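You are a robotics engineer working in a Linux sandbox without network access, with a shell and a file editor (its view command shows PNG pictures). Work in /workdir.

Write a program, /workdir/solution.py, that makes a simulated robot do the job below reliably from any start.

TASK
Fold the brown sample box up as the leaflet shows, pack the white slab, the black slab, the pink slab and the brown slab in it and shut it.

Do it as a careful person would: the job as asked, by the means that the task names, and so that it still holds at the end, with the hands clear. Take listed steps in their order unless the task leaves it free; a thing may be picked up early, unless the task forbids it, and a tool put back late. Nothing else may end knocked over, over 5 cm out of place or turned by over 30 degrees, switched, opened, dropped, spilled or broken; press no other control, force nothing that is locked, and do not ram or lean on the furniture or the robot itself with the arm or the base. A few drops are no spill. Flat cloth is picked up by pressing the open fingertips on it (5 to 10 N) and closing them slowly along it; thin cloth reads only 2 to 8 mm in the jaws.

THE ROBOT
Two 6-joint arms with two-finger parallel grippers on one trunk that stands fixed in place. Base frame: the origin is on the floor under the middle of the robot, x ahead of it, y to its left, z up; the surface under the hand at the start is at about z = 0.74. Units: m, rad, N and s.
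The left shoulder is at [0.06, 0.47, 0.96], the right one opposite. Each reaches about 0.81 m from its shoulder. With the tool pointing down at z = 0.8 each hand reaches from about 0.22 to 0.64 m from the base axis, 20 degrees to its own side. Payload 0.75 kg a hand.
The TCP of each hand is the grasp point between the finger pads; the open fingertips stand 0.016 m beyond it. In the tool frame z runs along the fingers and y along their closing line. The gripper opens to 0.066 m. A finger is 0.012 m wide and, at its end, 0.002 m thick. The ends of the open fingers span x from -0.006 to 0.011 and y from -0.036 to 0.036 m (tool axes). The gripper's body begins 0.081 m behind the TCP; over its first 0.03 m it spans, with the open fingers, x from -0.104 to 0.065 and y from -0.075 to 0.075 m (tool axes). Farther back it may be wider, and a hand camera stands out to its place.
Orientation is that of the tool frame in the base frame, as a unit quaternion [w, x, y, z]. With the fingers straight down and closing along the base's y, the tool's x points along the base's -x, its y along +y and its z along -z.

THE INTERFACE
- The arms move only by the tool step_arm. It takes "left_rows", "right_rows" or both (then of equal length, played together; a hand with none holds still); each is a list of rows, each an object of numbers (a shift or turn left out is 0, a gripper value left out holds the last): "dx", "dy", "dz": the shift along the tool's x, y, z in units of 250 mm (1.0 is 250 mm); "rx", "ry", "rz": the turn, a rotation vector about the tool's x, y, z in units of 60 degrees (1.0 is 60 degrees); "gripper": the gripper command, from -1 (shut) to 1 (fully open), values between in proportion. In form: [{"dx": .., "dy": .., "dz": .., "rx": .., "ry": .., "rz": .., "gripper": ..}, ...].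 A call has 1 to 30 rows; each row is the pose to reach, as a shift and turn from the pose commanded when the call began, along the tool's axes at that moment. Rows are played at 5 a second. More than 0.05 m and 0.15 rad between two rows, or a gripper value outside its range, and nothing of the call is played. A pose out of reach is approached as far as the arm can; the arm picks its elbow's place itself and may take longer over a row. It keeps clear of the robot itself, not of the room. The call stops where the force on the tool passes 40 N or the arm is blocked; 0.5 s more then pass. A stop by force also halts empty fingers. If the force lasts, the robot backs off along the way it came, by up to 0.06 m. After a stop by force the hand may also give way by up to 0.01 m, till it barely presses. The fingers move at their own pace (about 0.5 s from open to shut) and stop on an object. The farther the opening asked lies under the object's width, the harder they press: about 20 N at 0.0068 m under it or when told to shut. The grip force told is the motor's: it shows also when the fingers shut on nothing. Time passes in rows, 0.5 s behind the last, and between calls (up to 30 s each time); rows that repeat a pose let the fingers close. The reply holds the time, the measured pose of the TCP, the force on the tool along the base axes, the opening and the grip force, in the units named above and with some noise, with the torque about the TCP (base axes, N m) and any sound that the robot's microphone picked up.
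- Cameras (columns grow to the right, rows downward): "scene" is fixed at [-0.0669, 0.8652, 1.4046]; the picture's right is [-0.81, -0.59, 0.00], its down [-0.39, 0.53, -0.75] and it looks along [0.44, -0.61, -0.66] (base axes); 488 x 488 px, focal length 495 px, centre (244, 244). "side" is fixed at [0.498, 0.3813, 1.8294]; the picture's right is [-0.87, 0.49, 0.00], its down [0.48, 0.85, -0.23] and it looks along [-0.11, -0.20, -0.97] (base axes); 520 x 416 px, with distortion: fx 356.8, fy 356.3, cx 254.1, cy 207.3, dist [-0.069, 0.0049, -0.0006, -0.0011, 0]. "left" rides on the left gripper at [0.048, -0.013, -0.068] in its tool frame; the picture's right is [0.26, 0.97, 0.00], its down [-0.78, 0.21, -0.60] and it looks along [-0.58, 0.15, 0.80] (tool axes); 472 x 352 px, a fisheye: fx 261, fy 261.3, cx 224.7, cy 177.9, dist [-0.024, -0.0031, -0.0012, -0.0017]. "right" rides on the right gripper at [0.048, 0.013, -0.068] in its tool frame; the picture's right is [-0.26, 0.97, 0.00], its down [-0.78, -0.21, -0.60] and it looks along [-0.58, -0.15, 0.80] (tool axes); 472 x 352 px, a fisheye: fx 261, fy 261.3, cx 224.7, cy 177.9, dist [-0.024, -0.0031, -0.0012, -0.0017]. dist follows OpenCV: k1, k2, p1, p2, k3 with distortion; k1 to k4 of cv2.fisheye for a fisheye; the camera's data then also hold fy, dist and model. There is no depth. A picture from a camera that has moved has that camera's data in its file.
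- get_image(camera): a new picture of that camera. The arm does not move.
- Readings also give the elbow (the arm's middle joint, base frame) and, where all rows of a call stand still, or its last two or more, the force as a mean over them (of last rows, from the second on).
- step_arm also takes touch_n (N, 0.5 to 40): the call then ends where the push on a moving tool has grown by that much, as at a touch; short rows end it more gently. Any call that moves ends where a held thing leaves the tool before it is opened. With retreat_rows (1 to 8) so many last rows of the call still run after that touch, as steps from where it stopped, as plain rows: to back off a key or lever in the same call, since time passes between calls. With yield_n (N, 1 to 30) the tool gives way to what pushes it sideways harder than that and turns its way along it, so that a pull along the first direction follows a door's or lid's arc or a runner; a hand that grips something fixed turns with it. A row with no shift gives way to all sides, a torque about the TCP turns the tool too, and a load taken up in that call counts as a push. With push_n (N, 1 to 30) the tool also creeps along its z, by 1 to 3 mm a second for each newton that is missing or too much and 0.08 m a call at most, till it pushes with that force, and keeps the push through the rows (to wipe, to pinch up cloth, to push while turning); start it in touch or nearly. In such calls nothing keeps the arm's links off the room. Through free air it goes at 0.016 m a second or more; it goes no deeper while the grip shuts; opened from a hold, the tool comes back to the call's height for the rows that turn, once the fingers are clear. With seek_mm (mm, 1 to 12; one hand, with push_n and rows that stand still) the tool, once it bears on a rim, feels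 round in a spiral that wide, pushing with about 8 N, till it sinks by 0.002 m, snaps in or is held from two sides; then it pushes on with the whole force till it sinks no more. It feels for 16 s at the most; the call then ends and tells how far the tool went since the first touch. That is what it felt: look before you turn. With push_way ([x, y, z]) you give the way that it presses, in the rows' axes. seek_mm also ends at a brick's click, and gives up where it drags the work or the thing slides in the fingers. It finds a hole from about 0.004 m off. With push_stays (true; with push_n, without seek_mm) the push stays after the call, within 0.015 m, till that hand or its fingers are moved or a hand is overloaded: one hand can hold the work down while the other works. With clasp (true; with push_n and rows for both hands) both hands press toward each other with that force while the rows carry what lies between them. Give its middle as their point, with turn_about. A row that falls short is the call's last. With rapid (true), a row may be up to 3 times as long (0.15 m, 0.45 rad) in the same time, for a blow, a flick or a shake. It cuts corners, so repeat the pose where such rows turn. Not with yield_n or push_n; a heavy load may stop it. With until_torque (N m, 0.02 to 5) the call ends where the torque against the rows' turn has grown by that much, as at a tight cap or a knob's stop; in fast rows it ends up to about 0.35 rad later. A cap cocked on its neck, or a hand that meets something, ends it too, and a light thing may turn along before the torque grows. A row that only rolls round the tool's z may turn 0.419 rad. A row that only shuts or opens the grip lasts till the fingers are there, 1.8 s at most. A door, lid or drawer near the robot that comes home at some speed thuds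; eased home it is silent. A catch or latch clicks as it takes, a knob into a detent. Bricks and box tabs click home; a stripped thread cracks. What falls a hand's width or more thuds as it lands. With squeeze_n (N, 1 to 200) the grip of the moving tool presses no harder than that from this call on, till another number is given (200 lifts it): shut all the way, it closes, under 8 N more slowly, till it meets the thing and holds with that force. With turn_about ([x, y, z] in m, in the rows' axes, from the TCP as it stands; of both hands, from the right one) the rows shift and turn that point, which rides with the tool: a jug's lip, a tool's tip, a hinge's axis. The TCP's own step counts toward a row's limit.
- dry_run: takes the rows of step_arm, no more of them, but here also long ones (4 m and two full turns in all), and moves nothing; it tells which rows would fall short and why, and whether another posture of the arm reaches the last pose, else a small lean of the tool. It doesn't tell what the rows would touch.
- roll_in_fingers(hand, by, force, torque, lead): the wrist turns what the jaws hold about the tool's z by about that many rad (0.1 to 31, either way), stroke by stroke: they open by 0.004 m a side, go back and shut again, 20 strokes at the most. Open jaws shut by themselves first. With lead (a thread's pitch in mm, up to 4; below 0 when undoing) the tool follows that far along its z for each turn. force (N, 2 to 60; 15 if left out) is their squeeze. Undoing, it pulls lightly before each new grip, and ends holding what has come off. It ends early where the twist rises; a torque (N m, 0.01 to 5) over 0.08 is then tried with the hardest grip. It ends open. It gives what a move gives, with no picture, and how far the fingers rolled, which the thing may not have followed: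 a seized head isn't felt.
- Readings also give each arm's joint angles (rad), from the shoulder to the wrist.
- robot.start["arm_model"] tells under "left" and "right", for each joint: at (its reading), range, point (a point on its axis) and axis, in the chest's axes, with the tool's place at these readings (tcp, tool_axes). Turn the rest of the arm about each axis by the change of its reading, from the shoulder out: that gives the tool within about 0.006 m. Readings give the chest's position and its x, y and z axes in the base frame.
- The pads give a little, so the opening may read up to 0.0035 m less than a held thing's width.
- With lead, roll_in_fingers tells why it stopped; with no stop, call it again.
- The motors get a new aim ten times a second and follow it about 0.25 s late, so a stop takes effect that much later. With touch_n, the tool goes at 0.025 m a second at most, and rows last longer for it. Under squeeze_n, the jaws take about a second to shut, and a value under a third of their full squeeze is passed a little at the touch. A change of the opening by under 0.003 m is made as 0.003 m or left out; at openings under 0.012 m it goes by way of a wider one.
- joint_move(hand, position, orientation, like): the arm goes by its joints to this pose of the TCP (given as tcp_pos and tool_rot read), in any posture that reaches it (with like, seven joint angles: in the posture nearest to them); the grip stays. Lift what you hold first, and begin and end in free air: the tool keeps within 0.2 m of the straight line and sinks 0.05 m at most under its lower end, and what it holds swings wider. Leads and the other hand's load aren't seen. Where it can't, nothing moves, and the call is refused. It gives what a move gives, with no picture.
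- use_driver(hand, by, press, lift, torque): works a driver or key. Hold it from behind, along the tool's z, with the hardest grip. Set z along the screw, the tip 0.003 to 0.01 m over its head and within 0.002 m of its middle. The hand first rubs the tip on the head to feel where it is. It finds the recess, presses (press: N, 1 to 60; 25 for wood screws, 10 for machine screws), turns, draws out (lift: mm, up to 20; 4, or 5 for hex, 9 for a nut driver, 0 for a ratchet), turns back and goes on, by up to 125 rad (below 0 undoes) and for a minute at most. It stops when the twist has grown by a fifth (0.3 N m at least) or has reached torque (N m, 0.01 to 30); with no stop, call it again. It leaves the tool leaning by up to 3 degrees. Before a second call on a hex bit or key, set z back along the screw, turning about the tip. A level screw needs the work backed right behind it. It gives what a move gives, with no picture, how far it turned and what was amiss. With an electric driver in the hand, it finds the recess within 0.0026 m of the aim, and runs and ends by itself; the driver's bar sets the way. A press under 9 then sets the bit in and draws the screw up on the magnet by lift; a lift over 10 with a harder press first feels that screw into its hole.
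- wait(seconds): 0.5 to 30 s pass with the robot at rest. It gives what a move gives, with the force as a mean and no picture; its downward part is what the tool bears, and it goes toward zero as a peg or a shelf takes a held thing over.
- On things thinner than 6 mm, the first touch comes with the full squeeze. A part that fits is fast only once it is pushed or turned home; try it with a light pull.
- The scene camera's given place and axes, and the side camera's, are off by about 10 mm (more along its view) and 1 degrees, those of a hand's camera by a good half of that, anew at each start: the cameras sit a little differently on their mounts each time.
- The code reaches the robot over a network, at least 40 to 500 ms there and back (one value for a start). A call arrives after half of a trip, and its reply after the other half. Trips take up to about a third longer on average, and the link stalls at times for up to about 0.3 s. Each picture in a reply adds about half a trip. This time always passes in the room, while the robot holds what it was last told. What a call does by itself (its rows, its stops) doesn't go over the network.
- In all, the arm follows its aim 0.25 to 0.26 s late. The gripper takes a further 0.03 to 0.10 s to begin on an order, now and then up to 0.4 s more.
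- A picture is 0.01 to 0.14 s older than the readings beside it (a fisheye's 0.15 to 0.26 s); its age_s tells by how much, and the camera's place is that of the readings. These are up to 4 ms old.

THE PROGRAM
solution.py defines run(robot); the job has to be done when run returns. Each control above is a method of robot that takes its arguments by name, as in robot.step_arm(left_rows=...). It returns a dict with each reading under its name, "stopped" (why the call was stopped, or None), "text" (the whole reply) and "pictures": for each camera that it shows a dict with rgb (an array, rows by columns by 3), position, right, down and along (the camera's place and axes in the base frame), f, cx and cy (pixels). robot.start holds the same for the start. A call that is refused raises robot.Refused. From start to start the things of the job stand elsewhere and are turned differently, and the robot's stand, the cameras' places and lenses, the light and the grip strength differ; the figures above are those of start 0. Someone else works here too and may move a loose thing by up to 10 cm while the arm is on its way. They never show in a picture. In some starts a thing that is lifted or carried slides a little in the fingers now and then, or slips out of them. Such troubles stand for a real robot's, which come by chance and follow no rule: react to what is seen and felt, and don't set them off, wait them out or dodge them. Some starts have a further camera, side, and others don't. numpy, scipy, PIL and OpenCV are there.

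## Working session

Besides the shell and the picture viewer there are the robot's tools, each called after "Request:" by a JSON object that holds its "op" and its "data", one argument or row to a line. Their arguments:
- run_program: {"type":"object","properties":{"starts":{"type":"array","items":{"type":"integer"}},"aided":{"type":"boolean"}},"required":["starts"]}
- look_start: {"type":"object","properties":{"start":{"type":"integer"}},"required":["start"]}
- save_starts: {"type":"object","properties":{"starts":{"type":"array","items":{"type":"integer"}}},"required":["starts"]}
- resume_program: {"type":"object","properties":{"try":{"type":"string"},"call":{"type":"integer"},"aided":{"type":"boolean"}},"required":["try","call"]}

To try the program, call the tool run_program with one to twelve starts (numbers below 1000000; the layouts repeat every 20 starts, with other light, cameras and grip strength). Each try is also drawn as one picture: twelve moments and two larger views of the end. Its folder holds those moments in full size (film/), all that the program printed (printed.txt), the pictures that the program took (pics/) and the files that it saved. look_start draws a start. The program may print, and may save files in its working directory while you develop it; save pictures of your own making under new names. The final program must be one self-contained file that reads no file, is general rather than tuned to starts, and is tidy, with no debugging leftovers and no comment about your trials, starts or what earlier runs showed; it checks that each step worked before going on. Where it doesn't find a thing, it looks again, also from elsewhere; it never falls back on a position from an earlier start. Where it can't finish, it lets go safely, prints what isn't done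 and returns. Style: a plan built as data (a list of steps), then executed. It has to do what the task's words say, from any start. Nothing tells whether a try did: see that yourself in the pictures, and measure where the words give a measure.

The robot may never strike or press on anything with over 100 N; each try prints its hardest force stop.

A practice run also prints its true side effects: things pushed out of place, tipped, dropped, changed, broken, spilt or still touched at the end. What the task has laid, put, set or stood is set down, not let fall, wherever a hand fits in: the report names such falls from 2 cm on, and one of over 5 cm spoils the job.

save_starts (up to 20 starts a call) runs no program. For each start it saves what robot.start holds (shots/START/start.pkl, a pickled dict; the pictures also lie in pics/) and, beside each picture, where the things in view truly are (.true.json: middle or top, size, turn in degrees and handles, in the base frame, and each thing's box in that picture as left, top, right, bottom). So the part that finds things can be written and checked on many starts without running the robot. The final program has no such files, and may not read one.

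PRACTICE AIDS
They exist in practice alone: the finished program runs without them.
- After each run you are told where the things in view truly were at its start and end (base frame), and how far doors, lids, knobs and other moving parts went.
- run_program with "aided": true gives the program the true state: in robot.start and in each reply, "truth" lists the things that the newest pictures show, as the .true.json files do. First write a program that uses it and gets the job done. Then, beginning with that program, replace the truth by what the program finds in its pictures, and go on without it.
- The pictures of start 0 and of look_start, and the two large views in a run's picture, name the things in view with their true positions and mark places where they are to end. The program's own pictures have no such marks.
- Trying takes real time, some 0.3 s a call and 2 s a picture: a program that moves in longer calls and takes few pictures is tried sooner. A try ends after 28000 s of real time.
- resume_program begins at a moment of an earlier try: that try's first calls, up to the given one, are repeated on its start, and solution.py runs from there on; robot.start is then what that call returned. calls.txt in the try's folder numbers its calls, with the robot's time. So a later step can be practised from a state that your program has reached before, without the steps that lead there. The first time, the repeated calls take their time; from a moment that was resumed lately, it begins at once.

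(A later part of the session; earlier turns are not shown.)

```bash
cd /workdir && ls -la dev && cat dev/parts.txt && cat dev/b.sh
```

```text
total 6256
drwxr-xr-x 2 agent agent    4096 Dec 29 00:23 .
drwxr-xr-x 8 agent agent    4096 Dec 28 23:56 ..
-rw-r--r-- 1 agent agent   18736 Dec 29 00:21 007_start11.pkl
-rw-r--r-- 1 agent agent   18736 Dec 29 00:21 007_start4.pkl
-rw-r--r-- 1 agent agent     167 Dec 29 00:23 all.py
-rw-r--r-- 1 agent agent    3412 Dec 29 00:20 armerr.py
-rw-r--r-- 1 agent agent    1175 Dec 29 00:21 armfit.py
-rw-r--r-- 1 agent agent 6246898 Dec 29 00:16 avg.npz
-rw-r--r-- 1 agent agent     129 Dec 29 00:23 b.sh
-rw-r--r-- 1 agent agent    1351 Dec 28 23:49 cam.py
-rw-r--r-- 1 agent agent     713 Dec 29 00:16 chroma.py
-rw-r--r-- 1 agent agent    1761 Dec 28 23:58 exp_a.py
-rw-r--r-- 1 agent agent    2238 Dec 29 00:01 exp_b.py
-rw-r--r-- 1 agent agent     904 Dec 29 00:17 exp_c.py
-rw-r--r-- 1 agent agent    1479 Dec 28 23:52 exp_fric.py
-rw-r--r-- 1 agent agent    1278 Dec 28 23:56 explib.py
-rw-r--r-- 1 agent agent    2468 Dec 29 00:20 fingfit.py
-rw-r--r-- 1 agent agent    3186 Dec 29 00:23 kin.py
-rw-r--r-- 1 agent agent    1000 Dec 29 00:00 m.py
-rw-r--r-- 1 agent agent    4543 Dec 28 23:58 motion.py
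-rw-r--r-- 1 agent agent     629 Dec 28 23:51 outline.py
-rw-r--r-- 1 agent agent      25 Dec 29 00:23 parts.txt
-rw-r--r-- 1 agent agent     687 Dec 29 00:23 t_start.py
-rw-r--r-- 1 agent agent    5896 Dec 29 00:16 vis0.py
-rw-r--r-- 1 agent agent   17502 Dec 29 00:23 vision.py
kin motion vision explib
cd /workdir/dev; cat $(for n in $(cat parts.txt); do echo $n.py; done) $@ > ../solution.py; python3 -m py_compile ../solution.py
```

```bash
cd /workdir && cat dev/kin.py dev/motion.py
```

```text
import math
import re
from types import SimpleNamespace

import cv2
import numpy as np
from scipy.ndimage import gaussian_filter1d, minimum_filter1d
from scipy.optimize import least_squares
from scipy.spatial.transform import Rotation

SHOULDER = {"left": np.array([0.06, 0.47, 0.96]), "right": np.array([0.06, -0.47, 0.96])}
UPPER, FORE, HAND, CRANK = 0.3059, 0.300, 0.1997, 0.1959
LIMITS = np.array([[-3.05, 3.05], [-1.81, 1.22], [0.04, 3.10], [-3.05, 3.05], [-1.83, 2.19], [-3.05, 3.05]])
EX, EY, EZ = np.eye(3)


def rot(v):
    return Rotation.from_rotvec(v).as_matrix()


def rotvec(R):
    return Rotation.from_matrix(R).as_rotvec()


def Rx(a):
    c, s = math.cos(a), math.sin(a)
    return np.array([[1, 0, 0], [0, c, -s], [0, s, c]])


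def Ry(a):
    c, s = math.cos(a), math.sin(a)
    return np.array([[c, 0, s], [0, 1, 0], [-s, 0, c]])


def Rz(a):
    c, s = math.cos(a), math.sin(a)
    return np.array([[c, -s, 0], [s, c, 0], [0, 0, 1]])


def chain(hand, q):
    """TCP place, tool axes, and the joints' points and axes; q: six angles in the arm's own signs."""
    R1 = Rz(q[0])
    p0 = SHOULDER[hand]
    elbow = p0 + R1 @ Ry(q[1] + CRANK)[:, 2] * UPPER
    R3 = R1 @ Ry(q[1] + q[2])
    wrist = elbow + R3[:, 2] * FORE
    R4 = R3 @ Rz(q[3])
    R6 = R4 @ Ry(q[4]) @ Rz(q[5])
    points = np.array([p0, p0, elbow, wrist, wrist, wrist])
    axes = np.array([EZ, R1[:, 1], R1[:, 1], R3[:, 2], R4[:, 1], R6[:, 2]])
    return wrist + R6[:, 2] * HAND, R6, points, axes


def fk(hand, q):
    return chain(hand, q)[:2]


def jacobian(hand, q):
    p, _, points, axes = chain(hand, q)
    return np.vstack([np.cross(axes, p - points).T, axes.T])


def ik(hand, p, R, near=None):
    """Elbow-up joint angles for a pose, the wrist as near to `near` as can be; None if out of reach."""
    w = p - R[:, 2] * HAND - SHOULDER[hand]
    d = np.linalg.norm(w)
    if d > UPPER + FORE - 0.001:
        return None
    q0 = math.atan2(w[1], w[0])
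    lean = math.atan2(math.hypot(w[0], w[1]), w[2])
    q1 = lean - math.acos((UPPER ** 2 + d * d - FORE ** 2) / (2 * UPPER * d)) - CRANK
    q2 = math.pi - math.acos((UPPER ** 2 + FORE ** 2 - d * d) / (2 * UPPER * FORE)) + CRANK
    M = (Rz(q0) @ Ry(q1 + q2)).T @ R
    q4 = math.atan2(math.hypot(M[0, 2], M[1, 2]), M[2, 2])
    q3, q5 = math.atan2(M[1, 2], M[0, 2]), math.atan2(M[2, 1], -M[2, 0])
    near = np.zeros(6) if near is None else near
    options = []
    for a, b, c in ((q3, q4, q5), (q3 + math.pi, -q4, q5 + math.pi)):
        a, c = (a + math.pi) % (2 * math.pi) - math.pi, (c + math.pi) % (2 * math.pi) - math.pi
        q = np.array([q0, q1, q2, a, b, c])
        if np.all(q >= LIMITS[:, 0]) and np.all(q <= LIMITS[:, 1]):
            options.append(q)
    return min(options, key=lambda q: np.sum((q - near)[3:] ** 2), default=None)


SIGNS = {"left": np.array([-1, 1, 1, -1, 1, -1]), "right": np.array([1, 1, 1, 1, 1, 1])}


def joints_of(reply, hand):
    return np.delete(np.array(reply[hand + "_joint angles"], float), 2) * SIGNS[hand]


def pose_of(reply, hand):
    w, x, y, z = reply[hand + "_tool_rot"]
    return np.array(reply[hand + "_tcp_pos"], float), Rotation.from_quat([x, y, z, w]).as_matrix()


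TIP = 0.016
OPEN = 0.066
HANDS = ("left", "right")
SAG = np.array([0.0005, -0.019, -0.006, 0.0, 0.0, 0.0])
FRICTION = np.array([0.003, 0.0165, 0.0085, 0.0033, 0.0045, 0.0038])
ROW_KEYS = ("dx", "dy", "dz", "rx", "ry", "rz")


class Failed(Exception):
    """A step could not be done."""


def unit(v):
    return np.asarray(v, float) / np.linalg.norm(v)


def between(a, b, step, turn):
    """Poses (place, axes, gap) from a to b, without a."""
    w = rotvec(b[1] @ a[1].T)
    n = max(1, math.ceil(max(np.linalg.norm(b[0] - a[0]) / step, np.linalg.norm(w) / turn) - 1e-6))
    return [(a[0] + (b[0] - a[0]) * i / n, rot(w * i / n) @ a[1], a[2] + (b[2] - a[2]) * i / n)
            for i in range(1, n + 1)]


class Arm:
    """One arm's aim and the command that makes its soft joints come to rest on that aim."""

    def __init__(self, hand, reply):
        self.hand = hand
        self.read(reply)
        self.command = fk(hand, self.q + SAG)
        self.aim = (self.p, self.R, self.gap)
        self.aim_q = self.q.copy()
        self.side = np.zeros(6)
        self.bias = np.zeros(6)

    def read(self, reply):
        self.p, self.R = pose_of(reply, self.hand)
        self.q = joints_of(reply, self.hand)
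        self.gap = reply[self.hand + "_finger_gap"]
        self.force = np.array(reply[self.hand + "_wrist_force"])

    def plan(self, poses):
        """For each pose: its joint angles, the side that friction is on, and the pose to command."""
        q, side, out = self.aim_q, self.side, []
        for pose in poses:
            new = ik(self.hand, pose[0], pose[1], q)
            if new is None:
                raise Failed("the %s hand cannot reach %s" % (self.hand, pose[0].round(3)))
            side = np.clip(side + (new - q) / 0.002, -1, 1)
            q = new
            out.append((pose, q, side, fk(self.hand, q + SAG + FRICTION * side + self.bias)))
        return out


class Body:
    """Moves both arms along paths of poses (place, axes, gap)."""

    def __init__(self, robot):
        self.robot = robot
        self.reply = robot.start
        self.arms = {h: Arm(h, robot.start) for h in HANDS}

    def take(self, reply):
        self.reply = reply
        for arm in self.arms.values():
            arm.read(reply)

    def play(self, paths, step=0.025, turn=0.11, **options):
        """Follows the paths together; returns why the robot stopped, or None."""
        plans = {}
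        for hand, path in paths.items():
            arm, poses = self.arms[hand], []
            for pose in path:
                poses += between(poses[-1] if poses else arm.aim, pose, step, turn)
            plans[hand] = arm.plan(poses)
        count = max(len(plan) for plan in plans.values())
        for first in range(0, count, 30):
            rows, parts = {}, {}
            for hand, plan in plans.items():
                p0, R0 = self.arms[hand].command
                parts[hand] = [plan[min(i, len(plan) - 1)] for i in range(first, min(count, first + 30))]
                rows[hand + "_rows"] = [
                    dict(zip(ROW_KEYS, np.r_[R0.T @ (p - p0) / 0.25, rotvec(R0.T @ R) / math.radians(60)].tolist()),
                         gripper=float(np.clip(2 * pose[2] / OPEN - 1, -1, 1)))
                    for pose, _, _, (p, R) in parts[hand]]
            self.take(self.robot.step_arm(**rows, **options))
            stopped = self.reply["stopped"]
            for hand, part in parts.items():
                self.settle_books(self.arms[hand], part, stopped)
            if stopped:
                return stopped
        return None

    @staticmethod
    def settle_books(arm, part, stopped):
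        if not stopped:
            arm.aim, arm.aim_q, arm.side, arm.command = part[-1]
            return
        found = re.search(r"row (\d+)", stopped)
        row = min(int(found.group(1)), len(part)) - 1 if found else len(part) - 1
        a, b = part[row - 1][3] if row else arm.command, part[row][3]
        way = b[0] - a[0]
        share = float(np.clip((arm.p - a[0]) @ way / max(way @ way, 1e-8), -2, 1))
        arm.command = (a[0] + way * share, rot(rotvec(b[1] @ a[1].T) * max(share, 0)) @ a[1])
        arm.aim, arm.aim_q, arm.side = (arm.p, arm.R, part[row][0][2]), arm.q.copy(), part[row][2]

    def trim(self, hands, gain=0.8):
        """In free air: learns what is left between aim and reading."""
        for hand in hands:
            arm = self.arms[hand]
            arm.bias = arm.bias + gain * np.clip(arm.aim_q - arm.q, -0.04, 0.04) * (np.abs(arm.side) > 0.9)
```

```bash
cd /workdir && cat dev/vision.py dev/explib.py dev/exp_b.py
```

```text
# ---------------------------------------------------------------- the blank

TABLE, CARD = 0.740, 0.003


def both(half):
    return half + [(-x, y) for x, y in half[::-1]]


def build_panels():
    """name: (parent, a point of its crease, the way out from the crease, outline), all in the flat blank."""
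    panels = {
        "base": (None, (0, 0), (0, 1), both([(.0915, -.0965), (.0915, .0965)])),
        "front": ("base", (0, -.0965), (0, -1), both([(.0915, -.148), (.0915, -.0965)])),
        "rim": ("front", (0, -.148), (0, -1), both([(.088, -.155), (.088, -.148)])),
        "inner": ("rim", (0, -.155), (0, -1), both([(.085, -.2035), (.0865, -.155)])),
        "back": ("base", (0, .0965), (0, 1), both([(.088, .0965), (.088, .147)])),
        "lid": ("back", (0, .147), (0, 1), both([(.0868, .147), (.0868, .3295)])),
        "flap": ("lid", (0, .3295), (0, 1), both([(.082, .3295), (.070, .373)])),
    }
    for mark, s in (("+", 1), ("-", -1)):
        def mine(outline, t=1):
            return [(s * x, t * y) for x, y in outline][::s * t]
        panels["side" + mark] = ("base", (s * .0915, 0), (s, 0),
                                 mine([(.0915, -.0933), (.1418, -.0933), (.1418, .0933), (.0915, .0933)]))
        for name, t in (("front ear", -1), ("back ear", 1)):
            panels[name + mark] = ("side" + mark, (s * .117, t * .0933), (0, t),
                                   mine([(.095, .0933), (.140, .0933), (.140, .135), (.130, .152), (.095, .152)], t))
        panels["wing" + mark] = ("lid", (s * .0868, .24), (s, 0),
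                                 mine([(.0868, .153), (.106, .162), (.120, .178), (.130, .200), (.130, .3075),
                                       (.0868, .3245)]))
    return panels


PANELS = build_panels()
NAMES = list(PANELS)
CREASES = NAMES[1:]


def flat(xy):
    return np.array([xy[0], xy[1], 0.0])


def fold(place, angles):
    """For each panel (R, t) that takes a point of the flat blank's middle plane to where it is now."""
    frames = {"base": (Rz(place[2]), np.array([place[0], place[1], TABLE + CARD / 2]))}
    for name in CREASES:
        parent, point, out, _ = PANELS[name]
        turn = Rx(angles[name] * out[1]) if out[1] else Ry(-angles[name] * out[0])
        R, t = frames[parent]
        frames[name] = (R @ turn, t + R @ (flat(point) - turn @ flat(point)))
    return frames


def edge_marks(spacing=0.007):
    """Points along all cuts and creases: place, direction, panel, and whether it is on a crease."""
    def on_crease(name, a, b):
        _, point, out, _ = PANELS[name]
        return all(abs(np.dot(np.subtract(c, point), out)) < 1e-4 for c in (a, b))

    marks = []
    for index, (name, (parent, _, _, outline)) in enumerate(PANELS.items()):
        for a, b in zip(outline, outline[1:] + outline[:1]):
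            if any(PANELS[child][0] == name and on_crease(child, a, b) for child in CREASES):
                continue
            count = int(math.dist(a, b) / spacing)
            for i in range(count):
                marks.append((flat(a) + (flat(b) - flat(a)) * (i + 0.5) / count, unit(flat(b) - flat(a)), index,
                              parent is not None and on_crease(name, a, b)))
    return [np.array(column) for column in zip(*marks)]


MARK, MARK_ALONG, MARK_PANEL, MARK_CREASE = edge_marks()


def carry(frames, points, directions=False):
    R, t = (np.array(part)[MARK_PANEL] for part in zip(*(frames[name] for name in NAMES)))
    return np.einsum("nij,nj->ni", R, points) + (0 if directions else t)


def first_hit(frames, eye, points):
    """How far along the way from the eye to each point (1 at the point) a panel comes first."""
    nearest = np.full(len(points), np.inf)
    for name, (R, t) in frames.items():
        start, way = (eye - t) @ R, (points - eye) @ R
        share = -start[2] / np.where(np.abs(way[:, 2]) < 1e-9, 1e-9, way[:, 2])
        spot = start[:2] + way[:, :2] * share[:, None]
        corners = np.array(PANELS[name][3])
        side, off = np.roll(corners, -1, 0) - corners, spot[:, None] - corners
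        inside = np.all(side[:, 0] * off[..., 1] - side[:, 1] * off[..., 0] >= 0, axis=1) & (share > 0)
        nearest = np.where(inside, np.minimum(nearest, share), nearest)
    return nearest


# ---------------------------------------------------------------- pictures

def sample(image, uv):
    flat_uv = uv.reshape(len(uv), -1, 2).astype(np.float32)
    return cv2.remap(image, flat_uv[..., 0], flat_uv[..., 1], cv2.INTER_LINEAR).reshape(uv.shape[:-1])


def normals(along, outward):
    n = np.stack([along[:, 1], -along[:, 0]], 1) / (np.linalg.norm(along, axis=1)[:, None] + 1e-9)
    return n * np.where(np.sum(n * outward, 1) < 0, -1, 1)[:, None]


class View:
    """A picture with its lens, the joint readings of its arm, and the features that tell card from wood."""

    def __init__(self, name, picture, joints=None):
        self.name, self.lens, self.joints = name, picture, joints
        u, _, vt = np.linalg.svd(np.array([picture["right"], picture["down"], picture["along"]], float).T)
        self.told = (np.array(picture["position"], float), u @ vt)
        self.wobble = np.zeros(6)
        self.rgb = cv2.GaussianBlur(picture["rgb"].astype(np.float32), (0, 0), 0.7)
        self.log = np.log(self.rgb + 4)
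        self.red = self.log @ np.float32([1, -1.3, 0.3])
        self.light = self.log.mean(2)
        warmth = cv2.GaussianBlur(self.log[..., 0] - self.log[..., 2], (0, 0), 1)
        self.warm = (warmth > 0.45 * np.percentile(warmth, 75)).astype(np.float32)

    def pixels(self, q):
        """Where points given in the camera's own axes show."""
        lens, (x, y, z) = self.lens, np.moveaxis(q, -1, 0)
        if lens.get("model") == "fisheye":
            r = np.hypot(x, y) + 1e-12
            angle = np.arctan2(r, z)
            gain = angle * np.polyval(np.r_[1, lens["dist"][:4]][::-1], np.minimum(angle, 1.3) ** 2) / r
            u, v = x * gain, y * gain
        else:
            u, v = x / np.maximum(z, 0.01), y / np.maximum(z, 0.01)
            if lens.get("dist") is not None:
                k1, k2, p1, p2, k3 = lens["dist"]
                r2 = np.minimum(u * u + v * v, 2)
                gain = 1 + r2 * (k1 + r2 * (k2 + r2 * k3))
                u, v = (u * gain + 2 * p1 * u * v + p2 * (r2 + 2 * u * u),
                        v * gain + p1 * (r2 + 2 * v * v) + 2 * p2 * u * v)
        return np.stack([lens["f"] * u + lens["cx"], lens.get("fy", lens["f"]) * v + lens["cy"]], -1)

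    def project(self, camera, points):
        return self.pixels((points - camera[0]) @ camera[1])


def finger_outline():
    """Points, directions and outward ways of the open fingers' outline, in the tool's axes."""
    rows = []
    for s in (-1, 1):
        rows += [([x, s * .033, TIP], [1, 0, 0], [0, -s, 0]) for x in (.0003, .0027, .0052)]
        for d in np.arange(.003, .036, .003):
            rows.append(([-.0021 - .31 * d, s * (.033 + .07 * d), TIP - d], [-.31, s * .07, -1], [-1, -s, 0]))
            rows.append(([.0076 + .235 * d, s * (.0356 + .325 * d), TIP - d], [.235, s * .325, -1], [1, 0, 0]))
    return [np.array(column, float) for column in zip(*rows)]


def find_mount(view, told):
    """The hand camera's place in the tool's axes, from the open fingers in its picture, and how well it fits."""
    points, along, outward = finger_outline()
    image, (place, axes) = view.rgb[..., 0].copy(), told
    uv = view.project(told, points)
    n = normals(view.project(told, points + along * .001) - uv, view.project(told, points + outward * .001) - uv)
    steps = np.arange(-.0165, .0166, .0015)
    shifts = np.array(np.meshgrid(steps, steps, steps * 1.3)).reshape(3, -1).T
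    uv = view.project(told, points[None] - shifts[:, None])
    place = place + shifts[np.clip(sample(image, uv + 3 * n) - sample(image, uv - 3 * n), -20, 40).sum(1).argmax()]
    for reach in (5, 3, 2):
        uv, d = view.project((place, axes), points), np.arange(-reach - 4, reach + 4.1, .25)
        rise = gaussian_filter1d(sample(image, uv[:, None] + d[:, None] * n[:, None]), 3, axis=1, order=1)[:, 16:-16]
        found, weight = uv + d[16:-16][rise.argmax(1)][:, None] * n, np.clip(rise.max(1) / 2 - .3, 0, 1)
        fit = least_squares(lambda t: np.sum((view.project((t, axes), points) - found) * n, 1) * weight, place,
                            loss="soft_l1", f_scale=0.5, x_scale=0.01)
        place = fit.x
    return place, float(np.mean(weight * (np.abs(fit.fun) < 1)))


ARM_SPREAD = np.array([.035, .015, .015, .045, .035, .04, .008, .008, .005])
LENS_SPREAD = np.array([.015] * 3 + [.015] * 3)
WOBBLE = {True: np.array([.0012] * 3 + [.006] * 3), False: np.array([.0005] * 3 + [.0005] * 3)}


class World:
    """What is known: the errors of arms and fixed cameras, the box's place, and the angle of each crease."""

    def __init__(self):
        self.x = {"box": np.zeros(3), "left": np.zeros(9), "right": np.zeros(9), "scene": np.zeros(6),
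                  "side": np.zeros(6), **{name: np.zeros(1) for name in CREASES}}
        self.mount = {}

    def frames(self, x=None):
        x = x or self.x
        return fold(x["box"], {name: float(x[name][0]) for name in CREASES})

    def camera(self, view, x=None, wobble=None):
        error = (x or self.x)[view.name]
        if view.name in HANDS:
            p, R = fk(view.name, view.joints + error[:6])
            t, R = p + error[6:] + R @ self.mount[view.name][0], R @ self.mount[view.name][1]
        else:
            t, R = view.told[0] + error[:3], rot(error[3:]) @ view.told[1]
        wobble = view.wobble if wobble is None else wobble
        return t + wobble[:3], rot(wobble[3:]) @ R

    def edges(self, view, x=None):
        """The model's edges as the view should show them: points in the blank, pixels, and their kind."""
        frames, camera = self.frames(x), self.camera(view, x)
        middle, along = carry(frames, MARK), carry(frames, MARK_ALONG, True)
        face = carry(frames, np.tile(EZ, (len(MARK), 1)), True)
        out, sight = np.cross(along, face), middle - camera[0]
        far = np.linalg.norm(sight, axis=1)
        across = np.cross(along, sight)
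        across *= (np.sign(np.sum(across * out, 1)) / np.linalg.norm(across, axis=1))[:, None]
        lift = np.where(MARK_CREASE, -np.sign(np.sum(face * sight, 1)), np.sign(np.sum(face * across, 1)))
        points = middle + face * (lift * CARD / 2)[:, None]
        seen = first_hit(frames, camera[0], middle) * far > far - 0.005
        beyond, before = (first_hit(frames, camera[0], points + s * across * 0.005) for s in (1, -1))
        free = np.isinf(beyond) != np.isinf(before)
        across = np.where((free & np.isinf(before))[:, None], -across, across)
        bent = np.array([0] + [abs((x or self.x)[name][0]) for name in CREASES])[MARK_PANEL] > 0.35
        kind = np.where(free, OUTLINE, np.where(MARK_CREASE & ~bent, CREASE, STEP))
        slit = ~free & ~MARK_CREASE & (np.abs(np.minimum(beyond, 9) - np.minimum(before, 8)) * far < 0.012)
        uv = view.project(camera, points)
        run = view.project(camera, points + along * .003) - view.project(camera, points - along * .003)
        n = normals(run, view.project(camera, points + across * .002) - uv)
        inside = np.all((uv > 3) & (uv < np.array(view.red.shape[::-1]) - 4), axis=1)
        return SimpleNamespace(use=seen & ~slit & inside, local=MARK + EZ * (lift * CARD / 2)[:, None], points=points,
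                               across=across, uv=uv, run=run, n=n, kind=kind)

    @staticmethod
    def responses(view, edges, reach):
        """How much each place across each edge looks like that edge."""
        d = np.arange(-reach - 4, reach + 4.1, 0.5)
        line = edges.uv[:, None] + d[:, None] * edges.n[:, None]
        run = edges.run * np.maximum(1, 4 / (np.linalg.norm(edges.run, axis=1) + 1e-6))[:, None]

        def profile(image):
            return sum(sample(image, line + a * run[:, None]) for a in (-.6, -.3, 0, .3, .6)) / 5

        light, kind = profile(view.light), edges.kind[:, None]
        outline = -gaussian_filter1d(profile(view.red), 3, axis=1, order=1) / 0.0035
        crease = gaussian_filter1d(light, 3, axis=1, order=2) / 0.003
        step = np.abs(gaussian_filter1d(light, 2.5, axis=1, order=1)) / 0.015
        answer = np.where(kind == OUTLINE, outline, np.where(kind == CREASE, crease, step))
        clear = minimum_filter1d(profile(view.warm), 15, axis=1) > 0.95
        return d[8:-8], (answer * clear * edges.use[:, None])[:, 8:-8], clear[:, 8:-8]

    def match(self, view, reach):
        edges = self.edges(view)
        d, answer, clear = self.responses(view, edges, reach)
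        best = np.argmax(np.minimum(answer, 1.5 + 0.1 * answer) * np.exp(-0.5 * (d / reach) ** 2), 1)
        edges.weight = np.clip(answer[np.arange(len(best)), best] - 0.3, 0, 1) * (
            (edges.kind == OUTLINE) | (reach <= 6))
        edges.found, edges.clear = edges.uv + d[best][:, None] * edges.n, clear[:, len(d) // 2] & edges.use
        return edges

    def misses(self, view, edges, x=None, wobble=None):
        uv = view.project(self.camera(view, x, wobble), carry(self.frames(x), edges.local))
        return np.sum((uv - edges.found) * edges.n, 1)

    def fit(self, views, priors, reaches=(12, 8, 5, 3, 2)):
        """Fits the named unknowns (name: (mean, spread)) to the edges; returns the share of edges that agree."""
        slots = [(name, i) for name in priors for i in range(len(self.x[name]))]
        mean = np.concatenate([np.broadcast_to(m, len(self.x[name])) for name, (m, _) in priors.items()])
        firm = np.concatenate([np.broadcast_to(s, len(self.x[name])) for name, (_, s) in priors.items()]) ** -2.0
        for reach in reaches:
            matches = [self.match(view, reach) for view in views]
            for _ in range(2):
                size = len(slots) + 6 * len(views)
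                H, g = np.zeros((size, size)), np.zeros(size)
                for k, (view, edges) in enumerate(zip(views, matches)):
                    miss = self.misses(view, edges)
                    J = np.zeros((len(miss), size))
                    for j, (name, i) in enumerate(slots):
                        if name == view.name or name == "box" or name in CREASES:
                            x = dict(self.x, **{name: self.x[name] + 1e-5 * np.eye(len(self.x[name]))[i]})
                            J[:, j] = (self.misses(view, edges, x) - miss) / 1e-5
                    for i in range(6):
                        J[:, len(slots) + 6 * k + i] = (self.misses(
                            view, edges, wobble=view.wobble + 1e-5 * np.eye(6)[i]) - miss) / 1e-5
                    weight = edges.weight / (1 + (miss / max(1, reach / 3)) ** 2) / max(1, reach / 4)
                    H += J.T @ (J * weight[:, None])
                    g += J.T @ (weight * miss)
                hold = np.concatenate([firm] + [WOBBLE[view.name in HANDS] ** -2.0 for view in views])
                off = np.concatenate([np.concatenate([self.x[name] for name in priors]) - mean]
                                     + [view.wobble for view in views])
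                move = -np.linalg.solve(H + np.diag(hold), g + hold * off)
                for j, (name, i) in enumerate(slots):
                    self.x[name] = self.x[name] + move[j] * np.eye(len(self.x[name]))[i]
                for k, view in enumerate(views):
                    view.wobble = view.wobble + move[len(slots) + 6 * k:][:6]
        good = sum(np.sum((e.weight > 0.2) & (np.abs(self.misses(v, e)) < 1.5)) for v, e in zip(views, matches))
        return good / max(30, sum(np.sum(e.clear) for e in matches))

    def sweep(self, views, places, width=0.008):
        """How well the box's outline, as it is folded now, fits each of the places (x, y, turn)."""
        total, here = np.zeros(len(places)), self.x["box"]
        for view in views:
            edges, camera = self.edges(view), self.camera(view)
            pick = np.flatnonzero((edges.kind == OUTLINE) & (edges.use | (view.name not in HANDS)))[::2]
            if not len(pick):
                continue
            blur = width * view.lens["f"] / np.linalg.norm(camera[0] - [here[0], here[1], TABLE]) / 2
            warm = cv2.GaussianBlur(view.warm, (0, 0), blur)
            red = cv2.GaussianBlur(view.red * view.warm, (0, 0), blur) / (warm + 1e-3)
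            pairs = np.concatenate([edges.points[pick] + s * width * edges.across[pick] for s in (-1, 1)])
            pairs = pairs - flat(here)
            for turn in np.unique(places[:, 2]):
                rows = np.flatnonzero(places[:, 2] == turn)
                uv = view.project(camera, (pairs @ Rz(turn - here[2]).T)[None] + (places[rows] * [1, 1, 0])[:, None])
                (a, b), (wa, wb) = np.split(sample(red, uv), 2, 1), np.split(sample(warm, uv) > 0.7, 2, 1)
                total[rows] += np.sum(np.clip((a - b) / 0.03, -1, 1) * wa * wb - 0.1 * ~wa, 1)
        return total

    def search(self, views, middle, span, turn_span, step=0.008, turn_step=0.05):
        shifts = np.arange(-span, span + 1e-6, step)
        places = middle + np.array(np.meshgrid(shifts, shifts, np.arange(-turn_span, turn_span + 1e-6, turn_step))
                                   ).reshape(3, -1).T
        self.x["box"] = np.array(middle, float)
        scores = self.sweep(views, places, step)
        self.x["box"] = places[scores.argmax()]
        return scores.max()


OUTLINE, CREASE, STEP = range(3)


DOWN = np.diag([-1.0, 1.0, -1.0])
D2R = math.pi / 180
SHORT = {'left side': 'LS', 'right side': 'RS', 'left front ear': 'LFE', 'right front ear': 'RFE', 'left back ear': 'LBE', 'right back ear': 'RBE',
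         'front wall': 'FW', 'wall top': 'WT', 'inner wall': 'IW', 'back wall': 'BW', 'lid': 'LID', 'lid flap': 'FLAP', 'left lid wing': 'LW', 'right lid wing': 'RW'}
def tstate(reply):
    T = {t['name']: t for t in reply.get('truth', [])}
    b = T.get('brown sample box')
    s = '' if b is None else 'box %s y%s t%s ' % (b['centre'], b['yaw'], b['tilt'])
    return s + ' '.join('%s=%d' % (v, T['brown sample box ' + k]['now']) for k, v in SHORT.items() if 'brown sample box ' + k in T and T['brown sample box ' + k]['now'] != 0)
def tframe(reply):
    b = [t for t in reply['truth'] if t['name'] == 'brown sample box'][0]
    return np.array([b['centre'][0], b['centre'][1], 0.740]), Rz(b['yaw'] * D2R)
def at(tip, R, gap, y=0.0):
    return (np.asarray(tip, float) - R @ np.array([0, y, TIP]), R, gap)
def say(B, tag, hand='left'):
    a = B.arms[hand]
    print('%-10s err %s F %s gap %.1f | %s' % (tag, ((a.p - a.aim[0]) * 1000).round().astype(int), a.force.round().astype(int), a.gap * 1000, tstate(B.reply)), B.reply['stopped'][:60] if B.reply['stopped'] else '')

def run(robot):
    B = Body(robot)
    L = B.arms['left']
    def straddle(hinge, out, width, name, press=0.025, sq=5, tilt0=3, roll=40):
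        o, Rb = tframe(B.reply)
        out = Rb @ np.array([out[0], out[1], 0.0]); h = o + Rb @ np.array([hinge[0], hinge[1], 0.003])
        ax = np.cross(out, EZ)    # turning about it lifts the outer edge
        best = None
        for s in (1, -1):
            y = s * out; R0 = np.array([np.cross(y, -EZ), y, -EZ]).T
            q = ik('left', h, R0)
            if q is not None and (best is None or abs(q[5]) < best[0]): best = (abs(q[5]), s, R0)
        _, s, R0 = best
        R = rot(-ax * tilt0 * D2R) @ R0
        m = (OPEN - width) / 2
        inner = h - out * m
        B.play({'left': [(L.aim[0] * [1, 1, 0] + [0, 0, 0.87], L.aim[1], OPEN), at(inner + [0, 0, 0.1], R, OPEN, -s * 0.033), at(inner + [0, 0, 0.02], R, OPEN, -s * 0.033)]}, squeeze_n=200); B.trim(['left'])
        B.play({'left': [at(inner + [0, 0, 0.008], R, OPEN, -s * 0.033)]}); say(B, name); B.trim(['left'])
        B.play({'left': [at(inner - [0, 0, press], R, OPEN, -s * 0.033)]}, step=0.008); say(B, 'press')
        robot.get_image(camera='left')
        g = width + m - 0.004
        B.play({'left': [at(inner - [0, 0, press], R, g, -s * g / 2)]}, step=0.003, squeeze_n=sq); say(B, 'close'); print(B.reply['left_grasp_force'])
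        robot.get_image(camera='left')
        for a in (5, 10, 20, 30, roll):
            Ra = rot(ax * a * D2R) @ R
            g = math.sqrt(width ** 2 + m * m + 2 * width * m * math.cos(a * 1.15 * D2R)) - 0.004
            B.play({'left': [at(inner - [0, 0, press], Ra, g, -s * g / 2)]}, turn=0.04); say(B, 'roll%d' % a)
        robot.get_image(camera='left')
        B.play({'left': [at(inner - [0, 0, press], Ra, OPEN, -s * 0.033)]}); say(B, 'open')
        B.play({'left': [at(inner + [0, 0, 0.03], Ra, OPEN, -s * 0.033)]}); say(B, 'off')
    B.play({'left': [at([0.36, 0.40, 1.0], DOWN, OPEN)]})
    robot.get_image(camera='left')
    straddle((0.0915, 0), (1, 0), 0.051, 'RS')
    straddle((-0.0915, 0), (-1, 0), 0.051, 'LS', sq=8)
    straddle((0, -0.155), (0, -1), 0.050, 'IW', sq=8, press=0.035)
    B.play({'left': [at([0.36, 0.2, 0.9], DOWN, OPEN)]}); say(B, 'end')
```

View /workdir/start0/pics/000_scene.png

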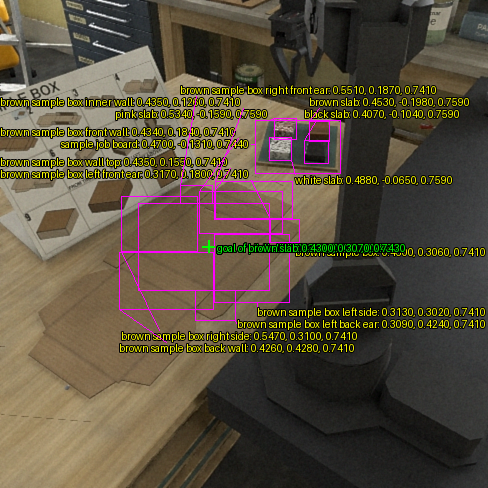

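```bash
cd /workdir && cat dev/exp_c.py dev/armfit.py dev/all.py dev/t_start.py dev/m.py dev/outline.py; ls runs; ls runs/007_start4; nproc; free -g; cat shots/0/pics/*scene*.true.json | head -c 3000
```

```text
import pickle
def run(robot):
    B = Body(robot); L = B.arms['left']
    o, Rb = tframe(robot.start)
    rng = np.random.default_rng(2)
    log = []
    for i in range(30):
        while True:
            R = rot(np.r_[rng.uniform(-.45, .45, 2), 0]) @ Rz(rng.uniform(-2.2, 1.2)) @ DOWN
            p = o + Rb @ np.array([rng.uniform(-.1, .08), rng.uniform(-.12, .2), rng.uniform(.07, .16)])
            q = ik('left', p, R, L.aim_q)
            if q is not None and q[4] > 0.3 and abs(q[3]) < 1.2 and (p - R[:, 2] * .15)[0] < 0.5 and abs(q[5]) < 2.2: break
        B.play({'left': [(p, R, OPEN)]}, step=0.035, turn=0.11)
        r = robot.get_image(camera='left')
        log.append(dict(pic=r['pictures']['left'], reply={k: v for k, v in B.reply.items() if k not in ('truth', 'pictures')}, side=L.side.copy(), aim_q=L.aim_q.copy()))
    pickle.dump((robot.start['truth'], log), open('log.pkl', 'wb'))
from kin import *
import pickle
from scipy.optimize import least_squares
np.set_printoptions(linewidth=200,suppress=True,precision=1)
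for run in ('007_start4','007_start11'):
    D=[d for d in pickle.load(open(run+'.pkl','rb')) if d['g']>50]
    for name,use in (('rot+shift',[6,7,8,24,25,26]),('offs',[0,1,2,3,4,5]),('offs+shift',list(range(9))),('offs+shift+tool',list(range(9))+[21,22,23]),('offs+shift+play',list(range(15))),('offs+shift+grav',list(range(9))+[16,17,18,19]),('offs+shift+rot',list(range(9))+[24,25,26])):
        def res(y,raw=False):
            x=np.zeros(27);x[use]=y;out=[]
            for d in D:
                q=d['q'];pp,RR,pts,ax=chain('left',q);com=pp-RR[:,2]*.12;g=np.cross(ax,com-pts)[:,2]*5
                p,R=fk('left',q+x[:6]+x[9:15]*d['side']+x[15:21]*g);p=p+x[6:9]+R@x[21:24];R=rot(x[24:27])@R
                out.append(np.r_[(p-d['p'])/.001,rotvec(R@d['R'].T)/.007])
            return np.array(out) if raw else np.r_[np.ravel(out),y/.05]
        s=least_squares(res,np.zeros(len(use)),loss='soft_l1')
        r=res(s.x,True);print(run,len(D),name,'mm',np.median(abs(r[:,:3]),0)*1.48,'deg',np.median(abs(r[:,3:]),0)*1.48*.4,s.x*1000)
import os
_d=os.path.dirname(os.path.abspath(__file__))
exec(compile(''.join(open(f'{_d}/{n}.py').read() for n in open(_d+'/parts.txt').read().split()),'lib','exec'))
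from all import *
import pickle,time
from outline import truth
np.set_printoptions(linewidth=200,suppress=True,precision=1)
for s in range(20):
    st=pickle.load(open(f'../shots/{s}/start.pkl','rb')); b=truth(s)['brown sample box']; tb=np.r_[b['centre'][:2],np.radians(b['yaw'])]
    out=[]
    for cn in ('scene','side'):
        t=time.time(); w=World(); v=View(cn,st['pictures'][cn])
        sc=w.search([v],np.array([.39,.24,.1]),.2,.8,.01,.06); e0=(w.x['box']-tb)*[1000,1000,57]
        q=w.fit([v],{'box':(w.x['box'],[.05,.05,.1]),cn:(0,LENS_SPREAD)},(6,4,3,2))
        out.append('%s %.0f %s q%.2f %.1fs'%(cn,sc,(w.x['box']-tb)*[1000,1000,57],q,time.time()-t))
    print(s,*out)
import sys,glob,cv2,numpy as np,os
# usage: m.py run pattern [cols] [scale]
run=sys.argv[1]
if not os.path.isdir(run): run=sorted(glob.glob('/workdir/runs/*'+run+'*'))[-1]
fs=[]
for pat in sys.argv[2].split(','):
    fs+=sorted(glob.glob(f'{run}/pics/{pat}.png')) if not pat.startswith('film') else sorted(glob.glob(f'{run}/{pat}.png'))
cols=int(sys.argv[3]) if len(sys.argv)>3 else 3
W=int(sys.argv[4]) if len(sys.argv)>4 else 472
H=int(W*0.78)
ims=[]
for f in fs:
    im=cv2.imread(f); k=min(W/im.shape[1],H/im.shape[0]); im=cv2.resize(im,None,fx=k,fy=k,interpolation=cv2.INTER_CUBIC if k>1 else cv2.INTER_AREA)
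    im=(255*(im/255.)**0.8).astype(np.uint8)
    c=np.zeros((H,W,3),np.uint8); c[:im.shape[0],:im.shape[1]]=im[:H,:W]
    cv2.putText(c,os.path.basename(f)[:-4],(3,14),0,0.5,(0,255,255),1); ims.append(c)
while len(ims)%cols: ims.append(np.zeros((H,W,3),np.uint8))
cv2.imwrite('/workdir/pics/tmp.png',np.vstack([np.hstack(ims[i:i+cols]) for i in range(0,len(ims),cols)]))
print(len(fs))
from cam import *
import glob
def truth(s):
    T={}
    for f in glob.glob(f'../shots/{s}/pics/*.true.json'):
        for t in json.load(open(f))['things']: T[t['name']]=t
    return T
if __name__=='__main__':
    ims=[]
    for s,cn in ((0,'left'),(2,'scene'),(17,'scene')):
        b=truth(s)['brown sample box']; a=np.radians(b['yaw'])
        X=np.array([np.cos(a),np.sin(a),0]);Y=np.array([-np.sin(a),np.cos(a),0])
        c=load(f'../shots/{s}/pics/000_{cn}.png'); k=0.0005
        o=np.array(b['centre'])+[0,0,.002]-0.17*X+0.40*Y
        ims.append(warp(c,o,X*k,-Y*k,680,1280))
    save('../pics/tmp.png',np.hstack(ims))
002_start0
003_start0
003_start1
004_start1
005_start1
006_start11
007_start11
007_start4
calls.txt
film
film.png
log.pkl
pics
printed.txt
solution.py
2
               total        used        free      shared  buff/cache   available
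Mem:               3           0           3           0           0           3
Swap:              0           0           0
{"time_s": 0.0, "things": [{"name": "brown sample box", "centre": [0.43, 0.306, 0.741], "size": [0.183, 0.193, 0.003], "yaw": 2.0, "tilt": 0, "foot_top_z": [0.74, 0.743], "box": [138, 203, 269, 290]}, {"name": "white slab", "centre": [0.488, -0.065, 0.759], "size": [0.05, 0.07, 0.02], "yaw": -152.0, "tilt": 0, "foot_top_z": [0.749, 0.769], "box": [269, 137, 291, 160]}, {"name": "brown sample box inside", "top": [0.43, 0.307, 0.743], "size": [0.156, 0.156], "yaw": 2.0}, {"name": "black slab", "centre": [0.407, -0.104, 0.759], "size": [0.05, 0.07, 0.02], "yaw": -157.0, "tilt": 0, "foot_top_z": [0.749, 0.769], "box": [304, 140, 328, 163]}, {"name": "pink slab", "centre": [0.534, -0.159, 0.759], "size": [0.05, 0.07, 0.02], "yaw": -155.0, "tilt": 0, "foot_top_z": [0.749, 0.769], "box": [274, 118, 296, 139]}, {"name": "brown slab", "centre": [0.453, -0.198, 0.759], "size": [0.05, 0.07, 0.02], "yaw": -150.0, "tilt": 0, "foot_top_z": [0.749, 0.769], "box": [309, 121, 329, 141]}, {"name": "brown sample box left front ear", "centre": [0.317, 0.18, 0.741], "handles": [[0.328, 0.157, 0.741]], "moves": "turns", "axis": [-1.0, -0.03, 0.0], "pivot": [0.315, 0.209, 0.741], "now": -0.0, "shut_open": [90.0, 0.0], "box": [270, 219, 299, 242]}, {"name": "sample job board", "centre": [0.47, -0.131, 0.744], "size": [0.2, 0.22, 0.009], "yaw": -154.0, "tilt": 0, "foot_top_z": [0.74, 0.749], "box": [255, 120, 340, 173]}, {"name": "brown sample box wall top", "centre": [0.435, 0.155, 0.741], "moves": "turns", "axis": [-1.0, -0.03, 0.0], "pivot": [0.434, 0.158, 0.741], "now": -0.0, "shut_open": [90.0, 0.0], "box": [214, 191, 282, 219]}, {"name": "brown sample box front wall",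 "centre": [0.434, 0.184, 0.741], "moves": "turns", "axis": [-1.0, -0.03, 0.0], "pivot": [0.433, 0.209, 0.741], "now": -0.0, "shut_open": [90.0, 0.0], "box": [199, 191, 282, 233]}, {"name": "brown sample box inner wall", "centre": [0.435, 0.126, 0.741], "handles": [[0.436, 0.109, 0.741]], "moves": "turns", "axis": [-1.0, -0.03, 0.0], "pivot": [0.435, 0.151, 0.741], "now": 0.0, "shut_open": [90.0, 0.0], "box": [215, 181, 292, 218]}, {"name": "brown sample box left side", "centre": [0.313, 0.302, 0.741], "moves": "turns", "axis": [-0.03, 1.0, 0.0], "pivot": [0.338, 0.303, 0.741], "now": 0.0, "shut_open": [90.0, 0.0], "box": [214, 234, 289, 302]}, {"name": "brown sample box right front ear", "centre": [0.551, 0.187, 0.741], "handles": [[0.547, 0.164, 0.741]], "moves": "turns", "axis": [-1.0, -0.03, 0.0], "pivot": [0.55, 0.216, 0.741], "now": -0.0, "shut_open": [90.0, 0.0], "box": [180, 185, 212, 203]}, {"name": "brown sample box left back ear", "centre": [0.309, 0.424, 0.741], "handles": [[0.318, 0.446, 0.741]], "moves": "turns", "axis": [1.0, 0.03, 0.0], "pivot": [0.309, 0.395, 0.741], "now": 0.0, "shut_open": [90.0, 0.0], "box": [195, 290, 235, 320]}, {"name": "brown sample box right side", "centre": [0.547, 0.31, 0.741], "moves": "turns", "axis": [0.03, -1.0, 0.0], "pivot": [0.521, 0.309, 0.741], "now"
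```

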